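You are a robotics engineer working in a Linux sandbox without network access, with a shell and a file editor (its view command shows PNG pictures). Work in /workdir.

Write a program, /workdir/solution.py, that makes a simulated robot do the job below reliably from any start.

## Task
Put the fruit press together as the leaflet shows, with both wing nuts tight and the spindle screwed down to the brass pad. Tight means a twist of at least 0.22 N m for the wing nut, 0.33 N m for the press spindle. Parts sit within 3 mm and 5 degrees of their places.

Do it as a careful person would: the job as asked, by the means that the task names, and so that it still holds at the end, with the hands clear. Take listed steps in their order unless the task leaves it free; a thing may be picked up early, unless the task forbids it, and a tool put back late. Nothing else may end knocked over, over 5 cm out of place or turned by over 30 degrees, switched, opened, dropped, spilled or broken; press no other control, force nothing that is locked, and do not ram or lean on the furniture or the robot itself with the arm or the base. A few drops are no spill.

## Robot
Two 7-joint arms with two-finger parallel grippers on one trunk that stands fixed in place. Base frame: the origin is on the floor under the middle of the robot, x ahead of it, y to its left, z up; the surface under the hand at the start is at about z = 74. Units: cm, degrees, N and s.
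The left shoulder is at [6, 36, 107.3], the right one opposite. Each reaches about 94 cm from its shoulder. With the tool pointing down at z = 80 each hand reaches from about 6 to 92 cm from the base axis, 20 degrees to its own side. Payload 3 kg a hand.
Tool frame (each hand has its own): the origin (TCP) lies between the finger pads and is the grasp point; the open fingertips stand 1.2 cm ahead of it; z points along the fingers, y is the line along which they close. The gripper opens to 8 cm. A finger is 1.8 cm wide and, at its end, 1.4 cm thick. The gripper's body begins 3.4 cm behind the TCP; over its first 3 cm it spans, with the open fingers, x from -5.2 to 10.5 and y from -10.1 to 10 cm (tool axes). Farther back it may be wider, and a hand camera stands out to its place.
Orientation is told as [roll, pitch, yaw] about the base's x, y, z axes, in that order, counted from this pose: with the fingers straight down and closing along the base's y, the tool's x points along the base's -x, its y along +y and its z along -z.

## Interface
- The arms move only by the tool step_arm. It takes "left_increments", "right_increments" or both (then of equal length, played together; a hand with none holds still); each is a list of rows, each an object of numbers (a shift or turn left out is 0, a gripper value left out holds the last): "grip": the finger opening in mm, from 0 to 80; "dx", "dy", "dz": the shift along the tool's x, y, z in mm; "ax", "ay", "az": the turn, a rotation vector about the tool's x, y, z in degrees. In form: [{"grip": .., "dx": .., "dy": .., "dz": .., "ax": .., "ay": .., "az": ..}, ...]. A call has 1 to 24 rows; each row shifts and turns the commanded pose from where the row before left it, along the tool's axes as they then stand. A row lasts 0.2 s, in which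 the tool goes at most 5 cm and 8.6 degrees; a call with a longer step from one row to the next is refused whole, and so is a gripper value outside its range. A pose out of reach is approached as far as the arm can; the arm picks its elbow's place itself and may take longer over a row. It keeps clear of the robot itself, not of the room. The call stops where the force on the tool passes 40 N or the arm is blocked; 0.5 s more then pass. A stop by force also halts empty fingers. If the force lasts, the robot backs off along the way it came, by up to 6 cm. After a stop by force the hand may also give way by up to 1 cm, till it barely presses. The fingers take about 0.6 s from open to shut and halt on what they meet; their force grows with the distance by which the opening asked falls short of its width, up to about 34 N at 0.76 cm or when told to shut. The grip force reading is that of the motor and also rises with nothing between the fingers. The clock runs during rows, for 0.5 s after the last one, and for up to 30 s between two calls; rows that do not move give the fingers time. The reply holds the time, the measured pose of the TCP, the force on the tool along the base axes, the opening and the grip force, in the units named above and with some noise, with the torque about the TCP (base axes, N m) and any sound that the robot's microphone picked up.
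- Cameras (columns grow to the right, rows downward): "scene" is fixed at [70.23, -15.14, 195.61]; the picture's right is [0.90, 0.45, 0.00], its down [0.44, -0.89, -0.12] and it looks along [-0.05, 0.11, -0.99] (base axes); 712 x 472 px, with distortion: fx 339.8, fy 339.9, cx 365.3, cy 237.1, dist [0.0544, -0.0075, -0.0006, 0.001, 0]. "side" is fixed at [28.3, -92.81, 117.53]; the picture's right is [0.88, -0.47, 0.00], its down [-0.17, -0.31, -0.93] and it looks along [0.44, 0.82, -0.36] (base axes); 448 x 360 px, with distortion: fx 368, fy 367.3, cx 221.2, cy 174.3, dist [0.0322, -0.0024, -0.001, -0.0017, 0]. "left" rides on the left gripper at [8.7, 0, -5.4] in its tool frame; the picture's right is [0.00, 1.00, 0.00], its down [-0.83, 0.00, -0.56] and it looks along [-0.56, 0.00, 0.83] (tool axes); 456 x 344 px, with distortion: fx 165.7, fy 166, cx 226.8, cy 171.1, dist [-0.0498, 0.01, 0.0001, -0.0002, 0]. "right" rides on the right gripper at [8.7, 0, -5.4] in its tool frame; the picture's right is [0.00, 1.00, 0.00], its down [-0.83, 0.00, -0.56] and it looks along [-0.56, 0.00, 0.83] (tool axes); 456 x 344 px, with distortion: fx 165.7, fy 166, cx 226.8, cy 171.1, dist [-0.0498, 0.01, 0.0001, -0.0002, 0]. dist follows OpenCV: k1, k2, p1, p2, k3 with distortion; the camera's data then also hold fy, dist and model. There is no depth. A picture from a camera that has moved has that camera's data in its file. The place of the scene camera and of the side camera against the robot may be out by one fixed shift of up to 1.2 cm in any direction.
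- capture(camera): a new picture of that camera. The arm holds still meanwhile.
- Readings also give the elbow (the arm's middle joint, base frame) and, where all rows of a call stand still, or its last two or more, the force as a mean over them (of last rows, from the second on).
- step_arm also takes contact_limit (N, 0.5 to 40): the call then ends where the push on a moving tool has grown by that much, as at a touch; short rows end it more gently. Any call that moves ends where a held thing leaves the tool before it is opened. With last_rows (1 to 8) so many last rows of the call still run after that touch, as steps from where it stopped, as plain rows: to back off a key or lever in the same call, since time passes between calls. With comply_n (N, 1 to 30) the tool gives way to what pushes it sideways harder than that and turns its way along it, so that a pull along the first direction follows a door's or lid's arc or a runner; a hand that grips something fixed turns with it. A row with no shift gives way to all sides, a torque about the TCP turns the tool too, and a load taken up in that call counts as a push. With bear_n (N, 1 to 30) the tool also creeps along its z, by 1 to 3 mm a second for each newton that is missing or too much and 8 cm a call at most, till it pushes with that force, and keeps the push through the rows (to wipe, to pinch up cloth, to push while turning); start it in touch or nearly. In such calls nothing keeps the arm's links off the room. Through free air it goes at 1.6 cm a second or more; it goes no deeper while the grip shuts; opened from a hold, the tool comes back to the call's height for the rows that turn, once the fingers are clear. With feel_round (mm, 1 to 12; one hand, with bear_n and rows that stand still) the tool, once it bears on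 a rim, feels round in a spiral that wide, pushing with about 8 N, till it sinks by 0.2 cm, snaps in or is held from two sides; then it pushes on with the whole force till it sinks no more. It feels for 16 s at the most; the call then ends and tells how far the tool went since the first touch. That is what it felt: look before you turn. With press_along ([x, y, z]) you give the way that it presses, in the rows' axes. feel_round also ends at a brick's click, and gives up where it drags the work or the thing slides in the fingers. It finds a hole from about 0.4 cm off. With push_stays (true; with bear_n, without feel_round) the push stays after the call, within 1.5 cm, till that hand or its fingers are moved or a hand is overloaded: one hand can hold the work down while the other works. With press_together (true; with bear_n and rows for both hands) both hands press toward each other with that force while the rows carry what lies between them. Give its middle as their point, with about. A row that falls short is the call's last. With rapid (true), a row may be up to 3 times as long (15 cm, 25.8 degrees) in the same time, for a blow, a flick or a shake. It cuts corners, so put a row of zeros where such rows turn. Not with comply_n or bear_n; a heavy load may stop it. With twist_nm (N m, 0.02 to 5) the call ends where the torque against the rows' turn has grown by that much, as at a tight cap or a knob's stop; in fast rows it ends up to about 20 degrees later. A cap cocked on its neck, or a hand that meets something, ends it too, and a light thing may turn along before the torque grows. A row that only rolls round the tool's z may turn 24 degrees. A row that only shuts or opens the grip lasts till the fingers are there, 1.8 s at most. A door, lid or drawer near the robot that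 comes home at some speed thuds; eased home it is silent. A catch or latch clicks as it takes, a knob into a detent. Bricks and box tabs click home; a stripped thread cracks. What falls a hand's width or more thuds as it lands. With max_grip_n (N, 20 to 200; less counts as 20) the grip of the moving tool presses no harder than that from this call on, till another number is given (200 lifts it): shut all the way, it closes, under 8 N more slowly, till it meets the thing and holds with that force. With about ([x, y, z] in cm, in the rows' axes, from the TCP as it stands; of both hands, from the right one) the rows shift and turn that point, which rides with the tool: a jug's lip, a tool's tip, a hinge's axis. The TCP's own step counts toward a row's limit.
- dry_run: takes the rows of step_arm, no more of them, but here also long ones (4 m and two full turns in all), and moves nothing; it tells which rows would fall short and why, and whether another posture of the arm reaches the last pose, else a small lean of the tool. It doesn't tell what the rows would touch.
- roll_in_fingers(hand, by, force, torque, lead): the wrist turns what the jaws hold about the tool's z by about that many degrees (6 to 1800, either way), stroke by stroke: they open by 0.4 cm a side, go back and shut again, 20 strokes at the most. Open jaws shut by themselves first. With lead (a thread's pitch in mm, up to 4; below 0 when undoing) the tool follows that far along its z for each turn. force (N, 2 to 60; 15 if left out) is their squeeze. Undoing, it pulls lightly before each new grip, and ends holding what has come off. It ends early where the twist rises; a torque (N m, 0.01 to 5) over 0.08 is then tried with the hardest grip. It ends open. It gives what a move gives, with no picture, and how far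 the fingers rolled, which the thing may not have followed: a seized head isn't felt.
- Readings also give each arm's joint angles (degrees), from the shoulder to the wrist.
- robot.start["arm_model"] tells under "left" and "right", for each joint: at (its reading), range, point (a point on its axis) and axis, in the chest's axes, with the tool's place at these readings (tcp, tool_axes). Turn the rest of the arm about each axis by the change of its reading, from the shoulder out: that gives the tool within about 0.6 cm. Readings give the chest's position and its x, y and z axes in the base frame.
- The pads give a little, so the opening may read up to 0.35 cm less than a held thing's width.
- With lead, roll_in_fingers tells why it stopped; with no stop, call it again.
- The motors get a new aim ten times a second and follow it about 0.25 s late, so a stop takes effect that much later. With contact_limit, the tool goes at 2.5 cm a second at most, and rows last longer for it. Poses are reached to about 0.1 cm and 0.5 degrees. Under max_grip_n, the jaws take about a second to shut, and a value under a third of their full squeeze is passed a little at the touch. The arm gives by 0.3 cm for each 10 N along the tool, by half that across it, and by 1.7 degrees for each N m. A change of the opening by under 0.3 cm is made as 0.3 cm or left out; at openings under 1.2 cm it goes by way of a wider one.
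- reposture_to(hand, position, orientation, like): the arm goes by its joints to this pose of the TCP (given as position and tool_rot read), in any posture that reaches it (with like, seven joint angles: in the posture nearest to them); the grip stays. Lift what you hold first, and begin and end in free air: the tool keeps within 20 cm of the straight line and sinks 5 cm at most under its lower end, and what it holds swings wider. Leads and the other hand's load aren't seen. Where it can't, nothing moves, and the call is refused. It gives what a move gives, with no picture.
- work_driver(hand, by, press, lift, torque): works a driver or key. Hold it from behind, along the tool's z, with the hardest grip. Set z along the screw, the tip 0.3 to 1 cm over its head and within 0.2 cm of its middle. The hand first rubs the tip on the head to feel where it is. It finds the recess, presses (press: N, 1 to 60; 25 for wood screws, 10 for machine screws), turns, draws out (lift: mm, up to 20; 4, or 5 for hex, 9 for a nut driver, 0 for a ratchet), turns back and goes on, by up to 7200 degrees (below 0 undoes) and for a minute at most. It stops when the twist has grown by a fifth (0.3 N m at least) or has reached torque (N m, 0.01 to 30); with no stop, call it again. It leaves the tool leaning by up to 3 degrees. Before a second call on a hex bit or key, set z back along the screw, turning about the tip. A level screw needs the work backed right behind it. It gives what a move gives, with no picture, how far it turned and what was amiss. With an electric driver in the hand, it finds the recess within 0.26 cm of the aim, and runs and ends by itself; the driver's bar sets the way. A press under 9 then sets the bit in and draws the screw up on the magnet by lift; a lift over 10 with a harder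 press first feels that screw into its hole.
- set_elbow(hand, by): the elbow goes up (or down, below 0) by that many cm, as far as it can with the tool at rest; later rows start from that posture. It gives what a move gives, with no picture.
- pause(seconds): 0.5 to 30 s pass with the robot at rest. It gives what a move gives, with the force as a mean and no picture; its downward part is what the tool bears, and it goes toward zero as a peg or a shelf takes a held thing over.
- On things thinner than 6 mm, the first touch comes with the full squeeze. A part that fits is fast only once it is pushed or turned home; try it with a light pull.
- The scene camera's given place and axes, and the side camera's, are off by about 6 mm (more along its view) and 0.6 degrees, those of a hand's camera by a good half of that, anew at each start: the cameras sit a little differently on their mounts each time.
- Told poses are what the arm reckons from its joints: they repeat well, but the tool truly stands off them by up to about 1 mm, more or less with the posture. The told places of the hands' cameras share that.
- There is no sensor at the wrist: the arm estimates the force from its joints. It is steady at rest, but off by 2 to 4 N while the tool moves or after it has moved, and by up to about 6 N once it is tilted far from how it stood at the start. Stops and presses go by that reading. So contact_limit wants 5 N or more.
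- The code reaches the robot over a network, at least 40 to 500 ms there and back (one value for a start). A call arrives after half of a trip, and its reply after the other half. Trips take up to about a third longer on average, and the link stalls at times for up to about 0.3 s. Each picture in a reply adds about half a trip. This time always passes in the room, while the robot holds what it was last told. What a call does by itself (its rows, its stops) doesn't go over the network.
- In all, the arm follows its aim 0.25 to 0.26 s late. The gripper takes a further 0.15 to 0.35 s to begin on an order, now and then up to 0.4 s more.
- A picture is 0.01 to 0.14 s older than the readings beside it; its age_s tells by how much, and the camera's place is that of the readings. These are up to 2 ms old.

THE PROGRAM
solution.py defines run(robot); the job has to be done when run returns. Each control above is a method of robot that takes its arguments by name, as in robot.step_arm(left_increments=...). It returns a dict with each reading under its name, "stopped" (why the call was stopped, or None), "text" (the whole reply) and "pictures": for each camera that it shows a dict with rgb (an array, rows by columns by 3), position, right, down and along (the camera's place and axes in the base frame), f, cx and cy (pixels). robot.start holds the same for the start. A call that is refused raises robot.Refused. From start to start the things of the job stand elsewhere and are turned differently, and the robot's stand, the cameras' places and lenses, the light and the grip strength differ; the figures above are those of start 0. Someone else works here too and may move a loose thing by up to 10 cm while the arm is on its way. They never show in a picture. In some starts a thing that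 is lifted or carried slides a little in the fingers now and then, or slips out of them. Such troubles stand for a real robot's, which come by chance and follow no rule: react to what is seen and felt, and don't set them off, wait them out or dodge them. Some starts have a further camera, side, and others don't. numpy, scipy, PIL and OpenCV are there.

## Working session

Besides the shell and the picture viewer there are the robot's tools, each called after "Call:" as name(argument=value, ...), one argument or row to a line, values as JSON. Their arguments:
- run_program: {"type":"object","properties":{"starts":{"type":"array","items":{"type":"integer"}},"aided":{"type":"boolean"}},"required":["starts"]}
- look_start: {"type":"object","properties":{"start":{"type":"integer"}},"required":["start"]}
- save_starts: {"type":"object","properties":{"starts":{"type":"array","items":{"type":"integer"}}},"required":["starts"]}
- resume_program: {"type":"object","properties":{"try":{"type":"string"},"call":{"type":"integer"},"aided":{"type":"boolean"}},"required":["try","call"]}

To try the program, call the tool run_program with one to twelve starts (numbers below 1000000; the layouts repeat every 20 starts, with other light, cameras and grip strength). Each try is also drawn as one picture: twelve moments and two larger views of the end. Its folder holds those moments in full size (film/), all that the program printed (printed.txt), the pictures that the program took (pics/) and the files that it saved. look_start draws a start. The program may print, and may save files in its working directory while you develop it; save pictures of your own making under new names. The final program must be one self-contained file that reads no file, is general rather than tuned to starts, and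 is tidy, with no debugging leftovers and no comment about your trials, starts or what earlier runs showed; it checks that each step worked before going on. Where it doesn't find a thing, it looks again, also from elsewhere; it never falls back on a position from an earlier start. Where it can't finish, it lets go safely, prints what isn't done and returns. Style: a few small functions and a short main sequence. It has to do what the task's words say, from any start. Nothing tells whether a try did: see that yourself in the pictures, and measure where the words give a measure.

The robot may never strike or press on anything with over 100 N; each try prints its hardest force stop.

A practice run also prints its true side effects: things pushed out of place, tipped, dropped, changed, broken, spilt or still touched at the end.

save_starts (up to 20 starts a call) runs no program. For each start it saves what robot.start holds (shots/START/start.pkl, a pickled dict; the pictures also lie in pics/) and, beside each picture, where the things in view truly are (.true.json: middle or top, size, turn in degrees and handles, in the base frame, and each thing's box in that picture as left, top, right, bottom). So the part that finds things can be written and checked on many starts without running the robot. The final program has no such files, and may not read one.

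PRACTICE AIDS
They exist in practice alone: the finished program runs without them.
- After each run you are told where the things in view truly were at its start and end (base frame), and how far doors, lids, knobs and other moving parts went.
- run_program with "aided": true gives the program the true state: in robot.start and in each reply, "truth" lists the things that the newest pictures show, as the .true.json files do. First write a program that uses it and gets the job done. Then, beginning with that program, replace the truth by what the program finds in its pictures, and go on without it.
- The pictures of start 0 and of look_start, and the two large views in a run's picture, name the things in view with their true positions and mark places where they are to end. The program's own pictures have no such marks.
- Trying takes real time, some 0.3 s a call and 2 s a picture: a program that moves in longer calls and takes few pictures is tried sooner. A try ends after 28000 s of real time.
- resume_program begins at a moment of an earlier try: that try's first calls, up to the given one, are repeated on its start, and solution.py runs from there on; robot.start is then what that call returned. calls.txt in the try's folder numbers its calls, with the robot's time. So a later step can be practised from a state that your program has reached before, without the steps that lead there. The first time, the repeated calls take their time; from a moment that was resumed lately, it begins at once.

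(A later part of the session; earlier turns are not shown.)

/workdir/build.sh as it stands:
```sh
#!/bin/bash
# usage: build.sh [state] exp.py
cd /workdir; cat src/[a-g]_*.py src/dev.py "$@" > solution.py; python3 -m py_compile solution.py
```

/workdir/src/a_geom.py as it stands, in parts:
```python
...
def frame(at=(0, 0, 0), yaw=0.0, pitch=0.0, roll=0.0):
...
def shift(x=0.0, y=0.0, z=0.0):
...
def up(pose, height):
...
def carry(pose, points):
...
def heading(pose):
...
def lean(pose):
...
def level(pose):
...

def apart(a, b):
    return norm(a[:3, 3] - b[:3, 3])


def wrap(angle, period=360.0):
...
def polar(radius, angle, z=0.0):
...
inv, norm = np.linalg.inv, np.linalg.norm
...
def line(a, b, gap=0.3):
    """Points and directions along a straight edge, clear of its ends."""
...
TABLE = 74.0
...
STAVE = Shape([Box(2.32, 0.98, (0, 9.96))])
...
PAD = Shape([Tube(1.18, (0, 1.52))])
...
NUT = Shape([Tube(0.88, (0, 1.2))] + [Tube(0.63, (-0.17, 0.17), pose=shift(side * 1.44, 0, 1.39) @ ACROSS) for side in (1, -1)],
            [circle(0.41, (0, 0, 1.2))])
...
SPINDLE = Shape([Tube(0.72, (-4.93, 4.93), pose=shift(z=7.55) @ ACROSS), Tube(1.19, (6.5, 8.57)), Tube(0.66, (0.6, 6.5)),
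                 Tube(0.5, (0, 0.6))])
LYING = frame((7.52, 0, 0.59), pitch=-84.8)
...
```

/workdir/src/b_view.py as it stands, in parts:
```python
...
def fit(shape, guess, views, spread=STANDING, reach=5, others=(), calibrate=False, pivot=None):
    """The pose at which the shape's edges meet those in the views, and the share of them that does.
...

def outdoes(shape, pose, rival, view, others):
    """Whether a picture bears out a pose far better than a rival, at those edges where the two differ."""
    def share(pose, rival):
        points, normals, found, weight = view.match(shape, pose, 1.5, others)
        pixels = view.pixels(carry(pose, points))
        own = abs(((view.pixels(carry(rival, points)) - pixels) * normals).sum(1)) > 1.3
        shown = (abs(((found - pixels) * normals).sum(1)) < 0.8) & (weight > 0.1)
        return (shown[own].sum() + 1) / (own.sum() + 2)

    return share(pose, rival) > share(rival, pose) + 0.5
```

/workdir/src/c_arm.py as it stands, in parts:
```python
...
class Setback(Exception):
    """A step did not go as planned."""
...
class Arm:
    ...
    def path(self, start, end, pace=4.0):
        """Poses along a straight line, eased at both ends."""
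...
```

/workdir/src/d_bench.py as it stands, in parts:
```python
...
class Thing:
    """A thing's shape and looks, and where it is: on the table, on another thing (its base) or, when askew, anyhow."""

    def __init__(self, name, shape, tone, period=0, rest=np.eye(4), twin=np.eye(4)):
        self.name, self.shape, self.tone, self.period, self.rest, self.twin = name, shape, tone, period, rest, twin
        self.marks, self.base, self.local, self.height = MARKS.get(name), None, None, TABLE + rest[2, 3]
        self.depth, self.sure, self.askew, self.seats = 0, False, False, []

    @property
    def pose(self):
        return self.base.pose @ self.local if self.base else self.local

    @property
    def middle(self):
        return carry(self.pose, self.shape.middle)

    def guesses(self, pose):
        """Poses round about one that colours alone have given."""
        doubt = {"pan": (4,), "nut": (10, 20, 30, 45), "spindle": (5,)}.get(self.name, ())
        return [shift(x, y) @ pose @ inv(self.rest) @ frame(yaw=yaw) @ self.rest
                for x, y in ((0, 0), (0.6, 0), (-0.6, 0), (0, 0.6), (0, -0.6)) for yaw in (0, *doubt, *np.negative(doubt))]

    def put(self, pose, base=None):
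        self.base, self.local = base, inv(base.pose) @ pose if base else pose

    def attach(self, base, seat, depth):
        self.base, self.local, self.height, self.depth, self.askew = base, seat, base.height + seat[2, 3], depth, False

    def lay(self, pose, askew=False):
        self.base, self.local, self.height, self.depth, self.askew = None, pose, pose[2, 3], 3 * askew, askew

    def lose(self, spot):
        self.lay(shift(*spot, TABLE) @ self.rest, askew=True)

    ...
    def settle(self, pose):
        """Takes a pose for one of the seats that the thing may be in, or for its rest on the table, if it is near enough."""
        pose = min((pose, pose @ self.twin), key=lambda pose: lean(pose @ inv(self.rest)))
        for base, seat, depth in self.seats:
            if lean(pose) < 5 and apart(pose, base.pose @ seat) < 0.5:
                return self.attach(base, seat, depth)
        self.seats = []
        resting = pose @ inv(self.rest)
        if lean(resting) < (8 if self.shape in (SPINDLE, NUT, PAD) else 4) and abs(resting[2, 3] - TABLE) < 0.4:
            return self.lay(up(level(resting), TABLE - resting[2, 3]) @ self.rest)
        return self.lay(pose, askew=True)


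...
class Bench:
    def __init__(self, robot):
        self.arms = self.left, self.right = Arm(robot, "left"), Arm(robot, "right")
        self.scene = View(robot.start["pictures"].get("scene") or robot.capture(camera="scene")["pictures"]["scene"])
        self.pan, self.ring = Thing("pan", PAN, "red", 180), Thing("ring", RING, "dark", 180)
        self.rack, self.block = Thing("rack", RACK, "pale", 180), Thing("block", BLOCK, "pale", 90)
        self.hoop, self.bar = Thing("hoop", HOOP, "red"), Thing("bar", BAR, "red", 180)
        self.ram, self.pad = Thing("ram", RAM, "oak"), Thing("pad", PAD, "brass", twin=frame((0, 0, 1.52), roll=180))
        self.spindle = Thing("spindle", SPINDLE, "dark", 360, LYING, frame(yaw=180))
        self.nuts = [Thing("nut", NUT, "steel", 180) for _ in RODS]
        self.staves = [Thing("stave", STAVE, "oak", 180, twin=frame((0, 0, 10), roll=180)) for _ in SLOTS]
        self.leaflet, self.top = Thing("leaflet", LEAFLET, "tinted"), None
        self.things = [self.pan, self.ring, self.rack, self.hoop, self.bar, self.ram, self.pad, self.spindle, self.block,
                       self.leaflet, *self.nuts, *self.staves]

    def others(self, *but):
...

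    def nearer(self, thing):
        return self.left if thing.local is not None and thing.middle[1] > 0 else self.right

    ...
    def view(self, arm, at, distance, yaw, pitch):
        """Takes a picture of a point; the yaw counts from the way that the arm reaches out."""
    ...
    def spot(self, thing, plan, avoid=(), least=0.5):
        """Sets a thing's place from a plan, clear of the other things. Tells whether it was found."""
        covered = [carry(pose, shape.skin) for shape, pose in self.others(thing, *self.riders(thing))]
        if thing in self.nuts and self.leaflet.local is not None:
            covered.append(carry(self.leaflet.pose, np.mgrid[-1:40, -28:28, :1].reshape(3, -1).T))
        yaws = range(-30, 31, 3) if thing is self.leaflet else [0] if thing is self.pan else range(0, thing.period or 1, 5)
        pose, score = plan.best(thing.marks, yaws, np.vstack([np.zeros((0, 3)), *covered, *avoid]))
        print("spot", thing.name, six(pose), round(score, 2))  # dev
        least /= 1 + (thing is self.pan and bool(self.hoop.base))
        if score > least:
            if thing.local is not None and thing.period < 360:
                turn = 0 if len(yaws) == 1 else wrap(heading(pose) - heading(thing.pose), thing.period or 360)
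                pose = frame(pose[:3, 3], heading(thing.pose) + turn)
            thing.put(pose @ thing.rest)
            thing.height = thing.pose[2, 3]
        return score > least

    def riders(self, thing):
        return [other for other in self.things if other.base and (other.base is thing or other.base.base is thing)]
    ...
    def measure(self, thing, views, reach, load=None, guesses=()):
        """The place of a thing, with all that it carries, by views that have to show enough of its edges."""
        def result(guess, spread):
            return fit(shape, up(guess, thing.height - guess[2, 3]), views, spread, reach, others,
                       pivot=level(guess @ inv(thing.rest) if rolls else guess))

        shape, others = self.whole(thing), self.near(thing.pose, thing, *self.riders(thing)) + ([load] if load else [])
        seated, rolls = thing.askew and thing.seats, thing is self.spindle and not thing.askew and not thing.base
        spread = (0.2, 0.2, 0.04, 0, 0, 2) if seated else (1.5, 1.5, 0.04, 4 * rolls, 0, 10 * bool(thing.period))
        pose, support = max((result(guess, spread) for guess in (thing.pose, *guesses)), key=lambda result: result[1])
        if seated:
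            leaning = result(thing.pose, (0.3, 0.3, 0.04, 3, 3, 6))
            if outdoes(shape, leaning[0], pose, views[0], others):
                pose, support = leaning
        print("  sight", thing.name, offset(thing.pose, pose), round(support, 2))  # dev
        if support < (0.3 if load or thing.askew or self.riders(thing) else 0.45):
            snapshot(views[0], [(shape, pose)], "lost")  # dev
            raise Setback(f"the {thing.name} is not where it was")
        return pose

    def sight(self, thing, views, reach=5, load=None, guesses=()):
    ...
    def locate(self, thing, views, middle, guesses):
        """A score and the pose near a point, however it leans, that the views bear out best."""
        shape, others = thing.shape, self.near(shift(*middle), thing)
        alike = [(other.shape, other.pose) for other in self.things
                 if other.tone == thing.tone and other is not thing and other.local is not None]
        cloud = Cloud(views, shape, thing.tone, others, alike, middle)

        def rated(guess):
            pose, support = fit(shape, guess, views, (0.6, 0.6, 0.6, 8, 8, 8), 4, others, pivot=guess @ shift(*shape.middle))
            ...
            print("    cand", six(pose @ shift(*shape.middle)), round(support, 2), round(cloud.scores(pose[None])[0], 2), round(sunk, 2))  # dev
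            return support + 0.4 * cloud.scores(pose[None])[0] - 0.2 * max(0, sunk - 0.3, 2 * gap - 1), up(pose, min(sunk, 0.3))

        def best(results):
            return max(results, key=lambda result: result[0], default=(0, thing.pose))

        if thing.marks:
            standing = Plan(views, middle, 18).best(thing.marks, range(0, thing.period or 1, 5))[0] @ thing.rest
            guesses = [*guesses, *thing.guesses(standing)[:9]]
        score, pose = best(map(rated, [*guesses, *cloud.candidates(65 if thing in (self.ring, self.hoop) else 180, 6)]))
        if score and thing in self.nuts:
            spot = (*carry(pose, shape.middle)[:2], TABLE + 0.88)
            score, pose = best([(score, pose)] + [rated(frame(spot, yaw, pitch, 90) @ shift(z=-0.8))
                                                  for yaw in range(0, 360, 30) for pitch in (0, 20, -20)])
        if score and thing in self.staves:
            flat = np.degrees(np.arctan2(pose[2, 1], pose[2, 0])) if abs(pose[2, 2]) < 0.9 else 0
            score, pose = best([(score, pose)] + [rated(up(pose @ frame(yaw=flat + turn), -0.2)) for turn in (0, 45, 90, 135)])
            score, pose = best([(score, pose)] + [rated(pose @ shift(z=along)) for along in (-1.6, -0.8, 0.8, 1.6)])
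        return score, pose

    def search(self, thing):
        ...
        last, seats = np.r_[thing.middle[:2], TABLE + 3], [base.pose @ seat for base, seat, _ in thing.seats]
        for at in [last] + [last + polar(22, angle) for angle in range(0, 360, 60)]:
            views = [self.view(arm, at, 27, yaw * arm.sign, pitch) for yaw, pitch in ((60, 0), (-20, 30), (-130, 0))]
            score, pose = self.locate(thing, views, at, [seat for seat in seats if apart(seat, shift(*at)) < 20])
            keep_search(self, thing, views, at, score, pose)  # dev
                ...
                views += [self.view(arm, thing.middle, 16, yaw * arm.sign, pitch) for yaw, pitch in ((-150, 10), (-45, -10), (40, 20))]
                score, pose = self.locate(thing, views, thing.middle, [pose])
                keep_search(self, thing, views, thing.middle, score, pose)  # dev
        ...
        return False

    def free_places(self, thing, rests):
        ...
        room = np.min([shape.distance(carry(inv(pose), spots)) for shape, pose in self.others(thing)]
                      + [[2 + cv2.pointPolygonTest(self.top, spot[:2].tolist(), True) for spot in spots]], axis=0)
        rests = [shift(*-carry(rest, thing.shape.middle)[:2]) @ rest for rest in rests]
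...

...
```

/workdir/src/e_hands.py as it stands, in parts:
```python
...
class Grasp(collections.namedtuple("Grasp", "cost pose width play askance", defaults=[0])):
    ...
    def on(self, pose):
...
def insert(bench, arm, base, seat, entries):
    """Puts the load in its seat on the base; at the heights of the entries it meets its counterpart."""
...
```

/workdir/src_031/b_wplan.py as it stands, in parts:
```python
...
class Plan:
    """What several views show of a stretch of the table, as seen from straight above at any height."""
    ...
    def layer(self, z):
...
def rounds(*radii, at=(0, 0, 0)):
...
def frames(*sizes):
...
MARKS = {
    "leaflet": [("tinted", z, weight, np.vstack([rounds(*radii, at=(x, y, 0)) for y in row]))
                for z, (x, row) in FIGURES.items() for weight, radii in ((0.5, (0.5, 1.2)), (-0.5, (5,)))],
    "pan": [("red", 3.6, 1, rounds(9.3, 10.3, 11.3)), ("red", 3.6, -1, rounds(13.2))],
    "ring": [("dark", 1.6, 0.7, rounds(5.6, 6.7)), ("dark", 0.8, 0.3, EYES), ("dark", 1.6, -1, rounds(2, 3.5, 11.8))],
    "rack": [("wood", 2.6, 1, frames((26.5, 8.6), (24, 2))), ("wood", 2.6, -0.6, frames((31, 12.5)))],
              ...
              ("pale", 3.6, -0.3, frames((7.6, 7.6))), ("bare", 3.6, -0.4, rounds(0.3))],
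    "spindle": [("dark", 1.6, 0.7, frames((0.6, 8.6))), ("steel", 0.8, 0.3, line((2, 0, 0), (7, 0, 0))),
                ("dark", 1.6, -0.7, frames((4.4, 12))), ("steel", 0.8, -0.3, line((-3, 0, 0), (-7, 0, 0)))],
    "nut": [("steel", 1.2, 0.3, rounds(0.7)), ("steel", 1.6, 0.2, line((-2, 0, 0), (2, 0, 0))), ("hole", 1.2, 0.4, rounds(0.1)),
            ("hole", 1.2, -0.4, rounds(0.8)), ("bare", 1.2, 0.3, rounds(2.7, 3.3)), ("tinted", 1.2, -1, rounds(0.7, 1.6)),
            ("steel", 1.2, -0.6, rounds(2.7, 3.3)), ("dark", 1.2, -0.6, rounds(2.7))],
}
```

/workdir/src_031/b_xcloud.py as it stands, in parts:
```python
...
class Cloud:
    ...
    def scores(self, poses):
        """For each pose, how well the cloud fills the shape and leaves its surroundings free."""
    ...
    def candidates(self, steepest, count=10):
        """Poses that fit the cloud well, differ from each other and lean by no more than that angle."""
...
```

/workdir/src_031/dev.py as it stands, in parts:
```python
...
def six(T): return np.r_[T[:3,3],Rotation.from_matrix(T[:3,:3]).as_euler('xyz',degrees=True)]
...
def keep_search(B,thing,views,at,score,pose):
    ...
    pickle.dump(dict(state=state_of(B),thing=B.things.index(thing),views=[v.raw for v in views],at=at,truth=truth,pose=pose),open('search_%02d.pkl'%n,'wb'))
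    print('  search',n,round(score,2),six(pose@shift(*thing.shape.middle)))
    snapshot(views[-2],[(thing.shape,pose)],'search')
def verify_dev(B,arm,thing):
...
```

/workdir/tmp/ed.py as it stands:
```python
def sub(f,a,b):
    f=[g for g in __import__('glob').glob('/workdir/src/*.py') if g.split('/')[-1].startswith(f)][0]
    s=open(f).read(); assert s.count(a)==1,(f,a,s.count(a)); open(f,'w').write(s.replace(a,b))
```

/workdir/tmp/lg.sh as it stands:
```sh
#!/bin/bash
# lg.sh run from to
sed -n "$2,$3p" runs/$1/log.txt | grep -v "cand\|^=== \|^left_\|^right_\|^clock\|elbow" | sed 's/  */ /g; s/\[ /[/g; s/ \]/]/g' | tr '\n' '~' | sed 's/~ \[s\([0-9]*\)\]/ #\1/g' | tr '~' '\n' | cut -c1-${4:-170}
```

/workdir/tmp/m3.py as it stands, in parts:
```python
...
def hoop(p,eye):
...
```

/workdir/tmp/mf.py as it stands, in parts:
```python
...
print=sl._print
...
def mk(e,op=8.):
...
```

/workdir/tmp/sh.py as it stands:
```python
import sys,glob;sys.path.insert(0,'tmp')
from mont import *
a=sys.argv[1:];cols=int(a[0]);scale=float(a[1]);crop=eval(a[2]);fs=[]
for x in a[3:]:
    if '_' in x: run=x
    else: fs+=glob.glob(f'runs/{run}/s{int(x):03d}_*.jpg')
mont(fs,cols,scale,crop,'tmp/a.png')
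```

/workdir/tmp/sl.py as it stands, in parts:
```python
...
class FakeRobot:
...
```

```bash
cd /workdir && ls runs/025_start2 | tail -22 | tr '\n' ' '; grep -n "stand_spindle" runs/032_start13/log.txt; tmp/lg.sh 032_start13 $(grep -n "stand_spindle" runs/032_start13/log.txt | cut -d: -f1) 2000 190; python3 tmp/sh.py 2 1.0 "(206,150,706,600)" 032_start12 67 68
```

```text
state_00394.txt state_00639.txt state_00892.txt state_01446.txt state_01846.txt state_02162.txt state_02460.txt state_02777.txt state_03099.txt state_03402.txt state_03695.txt state_04000.txt state_04317.txt state_04617.txt state_04922.txt state_05361.txt state_05732.txt state_06263.txt state_06603.txt state_06987.txt state_08631.txt state_10467.txt 879:##### stand_spindle
##### stand_spindle
spot block [50.67 -45.33 74. 0. 0. 0.] 0.95
 sight block [-0.09 -0.23 -0.05 0. 0. -0.24] 1.0
spot spindle [65. -49.67 74. 0. 0. 140.] 0.95
 sight spindle [-0. 1.27 0.12 6.35 0.09 -1.38] 0.68
choose spindle 0.72 [62.53 -48.55 75.6 -0.05 -20.02 146.4] [51.07 -45.26 79.44 -0. 64.8 31.76]
 sight spindle [-0.02 0.04 -0.03 -0.47 -0.01 2.58] 0.85
 sight spindle [0.02 -0.04 0. -0.11 0. -0.23] 0.85
 shut t=1932.0 [62.45 -48.65 75.63 -2.8 -20. 147.1] F [0.4 -3. 0.6] T [0.28 0.04 -0.12] open 1.29 27.0 
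 sight block [0.06 0.06 0.05 0. 0. 0.11] 0.87
 held [-0.08 0.04 0.03 -0.04 -0.07 0.13] 0.33
 slid? [-0.23 -0.07 -0.09 -1.91 -1.55 0.91] 0.71 True #095
 held [0.03 0. -0. -0.18 0.12 0.14] 0.71
 slid? [0.01 -0. -0.08 -0.36 -1.79 0.05] 0.72 False #096
 miss [-0.03 -0.04 0. 0.12 0.09 -0.34]
 held [-0.02 0.01 0.02 -0.08 -0.06 0.03] 0.68
 slid? [-0.03 0.01 0.01 -0.18 -0.51 -0.05] 0.69 False
 STOP t=1954.1 [50.94 -45.27 79.52 0.8 66.3 35.3] F [1.1 -3.3 1.5] T [0.33 0.21 -0.39] open 1.29 27.7 stopped in row 9 (right hand): the force on the tool changed 
 lowered, -0.15 left t=1954.1 [50.94 -45.27 79.52 0.8 66.3 35.3] F [1.1 -3.3 1.5] T [0.33 0.21 -0.39] open 1.29 27.7 stopped in row 9 (right hand): the force on the tool changed 
 stands [0.04 -0. -0.16 0. -1.49 -0.39] 0.91 #097
##### fasten_spindle
choose spindle 0.11 [50.64 -45.5 82.5 0. 0. 119.87] [70.85 -3.63 98.37 0. 0. 92.37]
 sight block [-0.14 -0.1 -0.01 0. 0. -0.34] 0.71
 sight spindle [-0.04 -0.01 -0.02 0. 0. -0.32] 0.84
 shut t=1972.7 [50.43 -45.64 82.46 0.1 0.1 119.3] F [1.4 -3.7 -1.5] T [0.3 0.32 -0.08] open 2.34 27.3 
 held [-0.04 -0.01 0.01 0. 0.15 -0.08] 0.71
 slid? [0. 0. -0.04 -0.01 1.36 -0.19] 0.85 False
 sight bar [0.1 -0.02 -0.04 0. 0. -0.03] 0.61 #098
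 miss [-0.05 0.14 0.06 -0.05 -0.1 -0.13]
 STOP t=1987.3 [70.9 -3.53 98.22 0. 0. -148.7] F [3.4 -2.6 0.4] T [0.2 0.18 0.06] open 2.34 26.3 stopped in row 8 (right hand): the force on the tool changed 
 touch at -0.11433191374260332
 turned in t=1992.4 [70.84 -3.51 97.89 0. 0. -58.6] F [-0.2 -4.6 4.1] T [0.02 0.31 0.04] open 2.34 27.5 
 pulled t=1993.3 [70.84 -3.52 97.9 0. 0. -58.6] F [3.2 -1.4 -10.1] T [0.07 0.15 -0.09] open 2.34 26.9 
 stroke [70.87 -3.52] 0.38 t=2001.7 [70.94 -3.55 97.66 -0.1 0. -13.4] F [2.4 -5.8 -0.1] T [0.2 0.14 -0.11] open 2.34 27.2 
 stroke [70.89 -3.51] 0.88 t=2009.1 [70.9 -3.54 97.55 0. -0.1 -13.5] F [0.3 -5.1 0.6] T [0.23 0.33 0.06] open 2.34 26.8 
 stroke [70.88 -3.53] 1.38 t=2017.0 [70.89 -3.54 97.38 0.1 0. -13.5] F [-0.2 -4.5 0.8] T [0.22 0.15 -0.08] open 2.34 27.5 
 stroke [70.88 -3.54] 1.88 t=2024.2 [70.9 -3.55 97.18 -0. 0.1 -13.5] F [0.1 -3.2 0.1] T [0.13 0.08 -0.11] open 2.34 26.9 
 stroke [70.88 -3.54] 2.38 t=2033.3 [70.86 -3.55 97.06 0. -0.2 -13.4] F [1.4 -3.3 0.4] T [0.25 0.36 -0.1] open 2.34 27.1 
 stroke [70.87 -3.55] 2.88 t=2042.7 [70.9 -3.55 96.86 0.2 0.1 -13.3] F [5.2 -2.1 0.4] T [0.2 0.47 0.01] open 2.31 27.3 
 STOP t=2051.5 [70.87 -3.55 96.76 0. 0. 14.1] F [0.7 -1. 0.] T [0.19 0.16 -0.46] open 2.31 26.9 stopped in row 15 (right hand): the torque grew by the amoun 
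 stroke [70.87 -3.55] 3.30 t=2051.5 [70.87 -3.55 96.76 0. 0. 14.1] F [0.7 -1. 0.] T [0.19 0.16 -0.46] open 2.31 26.9 stopped in row 15 (right hand): the torque grew by the amoun 
 twists [0.2 0.35 0.36 0.84 0.83] #099
The press is together.
```

View /workdir/tmp/a.png

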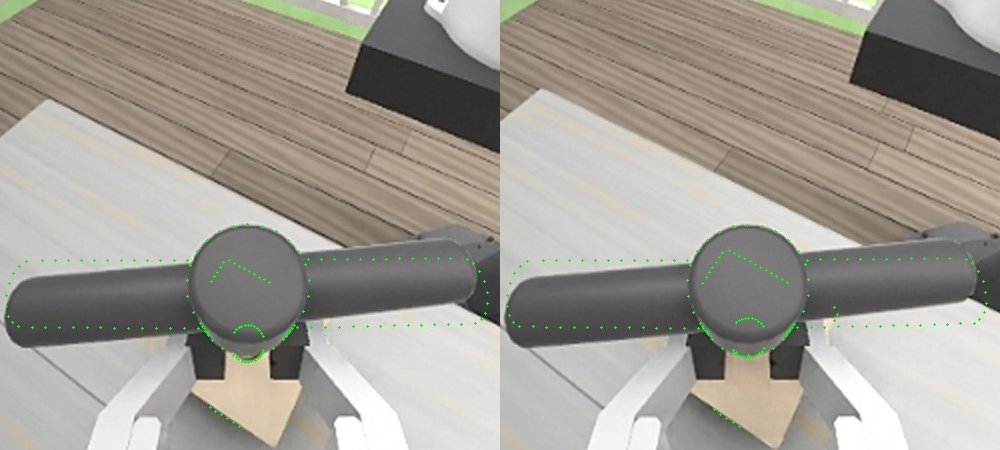

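```bash
cd /workdir && cp -r src src_032 && cat > tmp/e6.py <<'E'
import sys;sys.path.insert(0,'tmp')
from ed import sub
# postures
sub('b_wplan','''    "spindle": [("dark", 1.6, 0.7, frames((0.6, 8.6))), ("steel", 0.8, 0.3, line((2, 0, 0), (7, 0, 0))),
                ("dark", 1.6, -0.7, frames((4.4, 12))), ("steel", 0.8, -0.3, line((-3, 0, 0), (-7, 0, 0)))],
''','''    "spindle": [("dark", 8, 0.6, frames((0.6, 8.6))), ("dark", 8, 0.2, rounds(0.7)), ("dark", 8, -0.8, frames((4.4, 12))),
                ("bare", 8, 0.2, frames((6, 13)))],
''')
sub('b_wplan','''("dark", 1.2, -0.6, rounds(2.7))],
}
''','''("dark", 1.2, -0.6, rounds(2.7))],
}
LYING_MARKS = [("dark", 1.6, 0.55, frames((0.6, 8.6))), ("steel", 0.8, 0.25, line((2, 0, 0), (7, 0, 0))), ("dark", 1.6, -0.7, frames((4.4, 12))),
               ("steel", 0.8, -0.3, line((-3, 0, 0), (-7, 0, 0))), ("bare", 1.6, 0.2, frames((6, 13)))]
''')
sub('d_','''    def __init__(self, name, shape, tone, period=0, rest=np.eye(4), twin=np.eye(4)):
        self.name, self.shape, self.tone, self.period, self.rest, self.twin = name, shape, tone, period, rest, twin
        self.marks, self.base, self.local, self.height = MARKS.get(name), None, None, TABLE + rest[2, 3]
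        self.depth, self.sure, self.askew, self.seats = 0, False, False, []
''','''    def __init__(self, name, shape, tone, period=0, twin=np.eye(4)):
        self.name, self.shape, self.tone, self.period, self.twin = name, shape, tone, period, twin
        self.marks, self.rests = MARKS.get(name), [LYING, np.eye(4)] if shape is SPINDLE else [np.eye(4)]
        self.base, self.local, self.height, self.depth = None, None, TABLE, 0
        self.sure, self.askew, self.seats = False, False, []
''')
sub('d_','''    def guesses(self, pose):
        """Poses round about one that colours alone have given."""
        doubt = {"pan": (4,), "nut": (10, 20, 30, 45), "spindle": (5,)}.get(self.name, ())
        return [shift(x, y) @ pose @ inv(self.rest) @ frame(yaw=yaw) @ self.rest
''','''    @property
    def rest(self):
        return self.rests[0] if self.local is None else self.rest_like(self.pose)

    def rest_like(self, pose):
        """Of its ways of resting on the table, the one nearest to a pose."""
        return min(self.rests, key=lambda rest: abs(lean(rest) - lean(pose)))

    def spotted(self, plan, rest, yaws=None, avoid=()):
        """Its best pose in a plan, resting in that way, and the score."""
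        pose, score = plan.best(LYING_MARKS if rest is LYING else self.marks, yaws or range(0, self.period or 1, 5), avoid)
        return pose @ rest, score

    def guesses(self, pose):
        """Poses round about one that colours alone have given."""
        doubt, rest = {"pan": (4,), "nut": (10, 20, 30, 45), "spindle": (5,)}.get(self.name, ()), self.rest_like(pose)
        return [shift(x, y) @ pose @ inv(rest) @ frame(yaw=yaw) @ rest
''')
sub('d_','''        pose = min((pose, pose @ self.twin), key=lambda pose: lean(pose @ inv(self.rest)))
        for base, seat, depth in self.seats:
            if lean(pose) < 5 and apart(pose, base.pose @ seat) < 0.5:
                return self.attach(base, seat, depth)
        self.seats = []
        resting = pose @ inv(self.rest)
        if lean(resting) < (8 if self.shape in (SPINDLE, NUT, PAD) else 4) and abs(resting[2, 3] - TABLE) < 0.4:
            return self.lay(up(level(resting), TABLE - resting[2, 3]) @ self.rest)
''','''        rest = self.rest_like(pose)
        pose = min((pose, pose @ self.twin), key=lambda pose: lean(pose @ inv(rest)))
        for base, seat, depth in self.seats:
            if lean(pose) < 7 and apart(pose, base.pose @ seat) < 0.5:
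                seat = shift(*seat[:3, 3] - (inv(base.pose) @ pose)[:3, 3]) @ inv(base.pose) @ pose if self.shape in (STAVE, SPINDLE) else seat
                return self.attach(base, seat, depth)
        self.seats = []
        resting = pose @ inv(rest)
        if lean(resting) < (8 if self.shape in (SPINDLE, NUT, PAD) else 4) and abs(resting[2, 3] - TABLE) < 0.4:
            return self.lay(up(level(resting), TABLE - resting[2, 3]) @ rest)
''')
sub('d_','''Thing("spindle", SPINDLE, "dark", 360, LYING, frame(yaw=180))''','''Thing("spindle", SPINDLE, "dark", 360, twin=frame(yaw=180))''')
sub('d_','''        yaws = range(-30, 31, 3) if thing is self.leaflet else [0] if thing is self.pan else range(0, thing.period or 1, 5)
        pose, score = plan.best(thing.marks, yaws, np.vstack([np.zeros((0, 3)), *covered, *avoid]))
        print("spot", thing.name, six(pose), round(score, 2))  # dev
        least /= 1 + (thing is self.pan and bool(self.hoop.base))
        if score > least:
            if thing.local is not None and thing.period < 360:
                turn = 0 if len(yaws) == 1 else wrap(heading(pose) - heading(thing.pose), thing.period or 360)
                pose = frame(pose[:3, 3], heading(thing.pose) + turn)
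            thing.put(pose @ thing.rest)
            thing.height = thing.pose[2, 3]
        return score > least
''','''        yaws = range(-30, 31, 3) if thing is self.leaflet else [0] if thing is self.pan else range(0, thing.period or 1, 5)
        avoid, rests = np.vstack([np.zeros((0, 3)), *covered, *avoid]), thing.rests if len(plan.views) > 1 else [thing.rest]
        pose, score = best(thing.spotted(plan, rest, yaws, avoid) for rest in rests)
        print("spot", thing.name, six(pose), round(score, 2))  # dev
        least /= 1 + (thing is self.pan and bool(self.hoop.base))
        if score > least:
            if thing.local is not None and thing.period < 360:
                turn = 0 if len(yaws) == 1 else wrap(heading(pose) - heading(thing.pose), thing.period or 360)
                pose = frame(pose[:3, 3], heading(thing.pose) + turn)
            thing.put(pose)
            thing.height = pose[2, 3]
        return score > least
''')
sub('b_view','''def outdoes(''','''def best(results):
    """Of several poses with their scores, the best."""
    return max(results, key=lambda result: result[1], default=(None, 0))


def outdoes(''')
sub('d_','''        seated, rolls = thing.askew and thing.seats, thing is self.spindle and not thing.askew and not thing.base
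        spread = (0.2, 0.2, 0.04, 0, 0, 2) if seated else (1.5, 1.5, 0.04, 4 * rolls, 0, 10 * bool(thing.period))
        pose, support = max((result(guess, spread) for guess in (thing.pose, *guesses)), key=lambda result: result[1])
        if seated:
            leaning = result(thing.pose, (0.3, 0.3, 0.04, 3, 3, 6))
            if outdoes(shape, leaning[0], pose, views[0], others):
                pose, support = leaning
''','''        seated, rolls = thing.askew and thing.seats, thing.rest is LYING and not thing.askew
        spread = (0.2, 0.2, 0.04, 0, 0, 2) if seated else (1.5, 1.5, 0.04, 4 * rolls, 0, 10 * bool(thing.period))
        pose, support = best(result(guess, spread) for guess in (thing.pose, *guesses))
        if seated:
            leaning = best(result(thing.pose @ frame(roll=roll), (0.3, 0.3, 0.04, 3, 3, 6)) for roll in (0, 4, -4)[:1 if support > 0.6 else 3])
            if outdoes(shape, leaning[0], pose, views[0], others):
                pose, support = leaning
''')
sub('d_','''            raise Setback(f"the {thing.name} is not where it was")
        return pose
''','''            raise Setback(f"the {thing.name} is not where it was")
        return unrolled(pose) if rolls else pose
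''')
sub('a_','''def apart(a, b):''','''def unrolled(pose):
    """A lying thing's pose, rolled about its z until its y is level."""
    return pose @ frame(yaw=np.degrees(np.arctan2(pose[2, 1], pose[2, 0])))


def apart(a, b):''')
sub('d_','''        """A score and the pose near a point, however it leans, that the views bear out best."""''','''        """The pose near a point, however it leans, that the views bear out best, and its score."""''')
sub('d_','''            return support + 0.4 * cloud.scores(pose[None])[0] - 0.2 * max(0, sunk - 0.3, 2 * gap - 1), up(pose, min(sunk, 0.3))

        def best(results):
            return max(results, key=lambda result: result[0], default=(0, thing.pose))

        if thing.marks:
            standing = Plan(views, middle, 18).best(thing.marks, range(0, thing.period or 1, 5))[0] @ thing.rest
            guesses = [*guesses, *thing.guesses(standing)[:9]]
        score, pose = best(map(rated, [*guesses, *cloud.candidates(65 if thing in (self.ring, self.hoop) else 180, 6)]))
        if score and thing in self.nuts:
            spot = (*carry(pose, shape.middle)[:2], TABLE + 0.88)
            score, pose = best([(score, pose)] + [rated(frame(spot, yaw, pitch, 90) @ shift(z=-0.8))
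                                                  for yaw in range(0, 360, 30) for pitch in (0, 20, -20)])
        if score and thing in self.staves:
            flat = np.degrees(np.arctan2(pose[2, 1], pose[2, 0])) if abs(pose[2, 2]) < 0.9 else 0
            score, pose = best([(score, pose)] + [rated(up(pose @ frame(yaw=flat + turn), -0.2)) for turn in (0, 45, 90, 135)])
            score, pose = best([(score, pose)] + [rated(pose @ shift(z=along)) for along in (-1.6, -0.8, 0.8, 1.6)])
        return score, pose
''','''            return up(pose, min(sunk, 0.3)), support + 0.4 * cloud.scores(pose[None])[0] - 0.2 * max(0, sunk - 0.3, 2 * gap - 1)

        for rest in thing.rests if thing.marks else ():
            guesses = [*guesses, *thing.guesses(thing.spotted(Plan(views, middle, 18), rest)[0])[:9]]
        pose, score = best(map(rated, [*guesses, *cloud.candidates(65 if thing in (self.ring, self.hoop) else 180, 6)]))
        if score and thing in self.nuts:
            spot = (*carry(pose, shape.middle)[:2], TABLE + 0.88)
            sideways = [frame(spot, yaw, pitch, 90) @ shift(z=-0.8) for yaw in range(0, 360, 30) for pitch in (0, 20, -20)]
            pose, score = best([(pose, score), *map(rated, sideways)])
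        if score and thing in self.staves:
            flat = unrolled(pose) if abs(pose[2, 2]) < 0.9 else pose
            pose, score = best([(pose, score)] + [rated(up(flat @ frame(yaw=turn), -0.2)) for turn in (0, 45, 90, 135)])
            pose, score = best([(pose, score)] + [rated(pose @ shift(z=along)) for along in (-1.6, -0.8, 0.8, 1.6)])
        return pose, score
''')
sub('d_','''        for at in [last] + [last + polar(22, angle) for angle in range(0, 360, 60)]:
            views = [self.view(arm, at, 27, yaw * arm.sign, pitch) for yaw, pitch in ((60, 0), (-20, 30), (-130, 0))]
            score, pose = self.locate(''','''        around = [last + polar(22, angle) for angle in range(0, 360, 60)]
        for at in [last] + [at for at in around if self.inside(at) > -10]:
            views = [self.view(arm, at, 27, yaw * arm.sign, pitch) for yaw, pitch in ((60, 0), (-20, 30), (-130, 0))]
            pose, score = self.locate(''')
sub('d_','''                score, pose = self.locate(thing, views, thing.middle, [pose])''','''                pose, score = self.locate(thing, views, thing.middle, [pose])''')
sub('d_','''                      + [[2 + cv2.pointPolygonTest(self.top, spot[:2].tolist(), True) for spot in spots]], axis=0)''','''                      + [[2 + self.inside(spot) for spot in spots]], axis=0)''')
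sub('d_','''    def nearer(self, thing):''','''    def inside(self, spot):
        """How far a spot lies within the stretch of the table that the parts stood on."""
        return cv2.pointPolygonTest(self.top, spot[:2].tolist(), True)

    def nearer(self, thing):''')
sub('dev','''    print('  search',n,round(score,2),six(pose@shift(*thing.shape.middle)))
''','''    if pose is None: return print('  search',n,'nothing')
    print('  search',n,round(score,2),six(pose@shift(*thing.shape.middle)))
''')
E
python3 tmp/e6.py && ./build.sh && cat > tmp/t30.py <<'E'
from mf import *
import mf
sl.print=lambda *a,**k:None
runs=sys.argv[1:] or sorted(set(r.split('/')[1] for r in glob.glob('runs/02[45]_*')+glob.glob('runs/027_*')+glob.glob('runs/03[12]_*')))
for run in runs:
    fs=sorted(glob.glob(f'runs/{run}/pics/*_left.png')+glob.glob(f'runs/{run}/pics/*_right.png'),key=lambda f:int(f.split('/')[-1].split('_')[0]))[2:9]
    if len(fs)<7: continue
    V=[mk((f,None,np.eye(4))) for f in fs];B=Bench(FakeRobot(2));P=Plan(V,(64,0),(44,70))
    for t in B.things[:7]: B.spot(t,P)
    cov=np.vstack([carry(p,s.skin) for s,p in B.others()]);out=[]
    for rest in B.spindle.rests:
        av=cov
        for k in range(2):
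            p,s=B.spindle.spotted(P,rest,None,av);q=p@inv(rest);out.append('%.2f(%.0f,%.0f)'%(s,q[0,3],q[1,3]));av=np.vstack([av,carry(q,rounds(*range(1,12))[:,:3]),[q[:3,3]]])
    print(run,*out)
E
time python3 tmp/t30.py
```

```text
024_start0 0.77(58,-46) 0.48(97,64) 0.70(72,69) 0.69(86,41)
024_start1 0.67(60,-41) 0.47(105,67) 0.70(73,69) 0.70(48,-69)
024_start2 0.84(34,-49) 0.45(27,-31) 0.73(89,60) 0.71(73,69)
024_start3 0.94(73,-52) 0.44(84,33) 0.69(74,69) 0.66(59,-69)
025_start0 0.77(58,-46) 0.47(103,-70) 0.69(74,69) 0.68(86,41)
025_start1 0.69(60,-41) 0.48(104,67) 0.71(48,-69) 0.71(74,69)
025_start2 0.85(34,-49) 0.45(65,42) 0.72(89,60) 0.71(36,-69)
025_start3 0.94(73,-52) 0.43(97,27) 0.69(72,69) 0.67(89,-68)
027_start1 0.48(43,10) 0.46(61,-43) 0.76(24,-29) 0.71(67,-49)
027_start21 0.76(60,-40) 0.56(43,10) 0.79(60,-27) 0.75(60,-15)
027_start24 0.70(52,-45) 0.58(33,9) 0.80(56,-13) 0.73(54,-30)
027_start25 0.71(60,-54) 0.63(58,-67) 0.75(71,11) 0.72(45,6)
027_start27 0.59(32,11) 0.48(45,23) 0.70(48,-12) 0.54(37,12)
027_start28 0.77(52,-57) 0.52(41,19) 0.74(71,18) 0.65(52,-21)
027_start30 0.60(37,6) 0.58(44,-37) 0.69(54,-23) 0.61(42,6)
027_start31 0.63(38,7) 0.46(64,-42) 0.74(24,-29) 0.65(54,-26)
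031_start40 0.77(58,-46) 0.47(102,-70) 0.71(75,69) 0.68(85,41)
031_start47 0.81(43,-35) 0.51(37,-70) 0.72(48,68) 0.71(72,68)
031_start49 0.68(45,-46) 0.50(45,66) 0.72(46,-46) 0.70(98,-66)
031_start51 0.77(42,-56) 0.45(101,68) 0.75(43,-55) 0.70(95,-63)
032_start12 0.92(59,-53) 0.55(99,-69) 0.71(36,66) 0.60(92,-59)
032_start13 0.91(64,-50) 0.46(104,62) 0.70(98,-63) 0.65(40,66)
032_start14 0.58(93,57) 0.51(27,-45) 0.80(34,-44) 0.76(91,55)
032_start15 0.50(28,69) 0.47(99,-30) 0.87(50,-26) 0.73(86,-67)
real	4m2.437s
user	4m2.615s
sys	0m0.725s
```

```bash
cd /workdir && cat > tmp/t30.py <<'E'
from mf import *
import mf,time
sl.print=lambda *a,**k:None
LY0=[("dark", 1.6, 0.7, frames((0.6, 8.6))), ("steel", 0.8, 0.3, line((2, 0, 0), (7, 0, 0))),("dark", 1.6, -0.7, frames((4.4, 12))), ("steel", 0.8, -0.3, line((-3, 0, 0), (-7, 0, 0)))]
ST=[("dark", 8, 0.6, frames((0.6, 8.6))), ("dark", 8, -0.8, frames((4.4, 12))),("bare", 1.6, 0.4, rounds(2.5,4))]
runs=sys.argv[1:] or sorted(set(r.split('/')[1] for r in glob.glob('runs/025_*')+glob.glob('runs/03[12]_*')))
for run in runs:
    fs=sorted(glob.glob(f'runs/{run}/pics/*_left.png')+glob.glob(f'runs/{run}/pics/*_right.png'),key=lambda f:int(f.split('/')[-1].split('_')[0]))[2:9]
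    if len(fs)<7: continue
    V=[mk((f,None,np.eye(4))) for f in fs];B=Bench(FakeRobot(2));P=Plan(V,(64,0),(44,70))
    for t in B.things[:7]: B.spot(t,P)
    cov=np.vstack([carry(p,s.skin) for s,p in B.others()]);out=[];t0=time.time()
    for rest,marks in ((LYING,LY0),(np.eye(4),ST)):
        av=cov
        for k in range(2):
            q,s=P.best(marks,range(0,360,5),av);f=fit(SPINDLE,q@rest,V,reach=4,pivot=q)[1]
            out.append('%.2f/%.2f(%.0f,%.0f)'%(s,f,q[0,3],q[1,3]));av=np.vstack([av,carry(q,rounds(*range(1,12))[:,:3]),[q[:3,3]]])
    print(run,*out,'%.0fs'%(time.time()-t0),flush=True)
E
time python3 tmp/t30.py
```

```text
025_start0 0.85/0.46(58,-46) 0.62/0.28(103,-70) 0.65/0.14(89,55) 0.62/0.26(92,-61) 8s
025_start1 0.75/0.76(60,-41) 0.58/0.37(103,-70) 0.71/0.33(99,60) 0.71/0.33(99,-59) 6s
025_start2 0.92/0.76(34,-49) 0.52/0.19(23,28) 0.79/0.15(89,60) 0.77/0.19(89,-59) 6s
025_start3 0.95/0.59(73,-52) 0.46/0.40(46,64) 0.67/0.24(91,24) 0.64/0.20(89,-68) 6s
031_start40 0.84/0.44(58,-46) 0.61/0.24(102,-70) 0.65/0.28(92,-61) 0.58/0.27(72,62) 6s
031_start47 0.85/0.53(43,-35) 0.66/0.59(37,-70) 0.79/0.15(93,64) 0.74/0.23(48,68) 6s
031_start49 0.78/0.51(45,-46) 0.64/0.35(45,66) 0.78/0.28(98,-66) 0.57/0.39(46,-46) 6s
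031_start51 0.85/0.54(42,-56) 0.57/0.23(101,68) 0.80/0.27(95,-63) 0.72/0.15(73,-67) 8s
032_start12 0.93/0.81(59,-53) 0.57/0.27(99,-69) 0.71/0.14(92,-59) 0.62/0.18(73,-65) 7s
032_start13 0.92/0.59(64,-50) 0.59/0.35(82,69) 0.80/0.29(98,-63) 0.69/0.17(74,-65) 6s
032_start14 0.65/0.47(33,-70) 0.65/0.30(25,34) 0.76/0.10(91,55) 0.73/0.17(86,67) 6s
032_start15 0.64/0.46(28,69) 0.60/0.31(78,69) 0.80/0.35(93,-33) 0.73/0.28(71,-65) 6s
real	1m52.339s
user	1m52.619s
sys	0m0.448s
```

```bash
cd /workdir && cat > tmp/t31.py <<'E'
from mf import *
import mf,time
sl.print=lambda *a,**k:None
ims=[]
for run,c in (('032_start14',(34,-44)),('032_start15',(50,-26)),('031_start49',(45,-46))):
    fs=sorted(glob.glob(f'runs/{run}/pics/*_left.png')+glob.glob(f'runs/{run}/pics/*_right.png'),key=lambda f:int(f.split('/')[-1].split('_')[0]))[2:9]
    V=[mk((f,None,np.eye(4))) for f in fs];P=Plan(V,(64,0),(44,70))
    ims.append(np.hstack([np.dstack([P.layer(z)[k] for k in('bare','tinted','dark')]) for z in (0,8)]))
cv2.imwrite('tmp/a.png',(255*np.vstack(ims)).astype(np.uint8))
E
python3 tmp/t31.py
```

```text
(no output)
```

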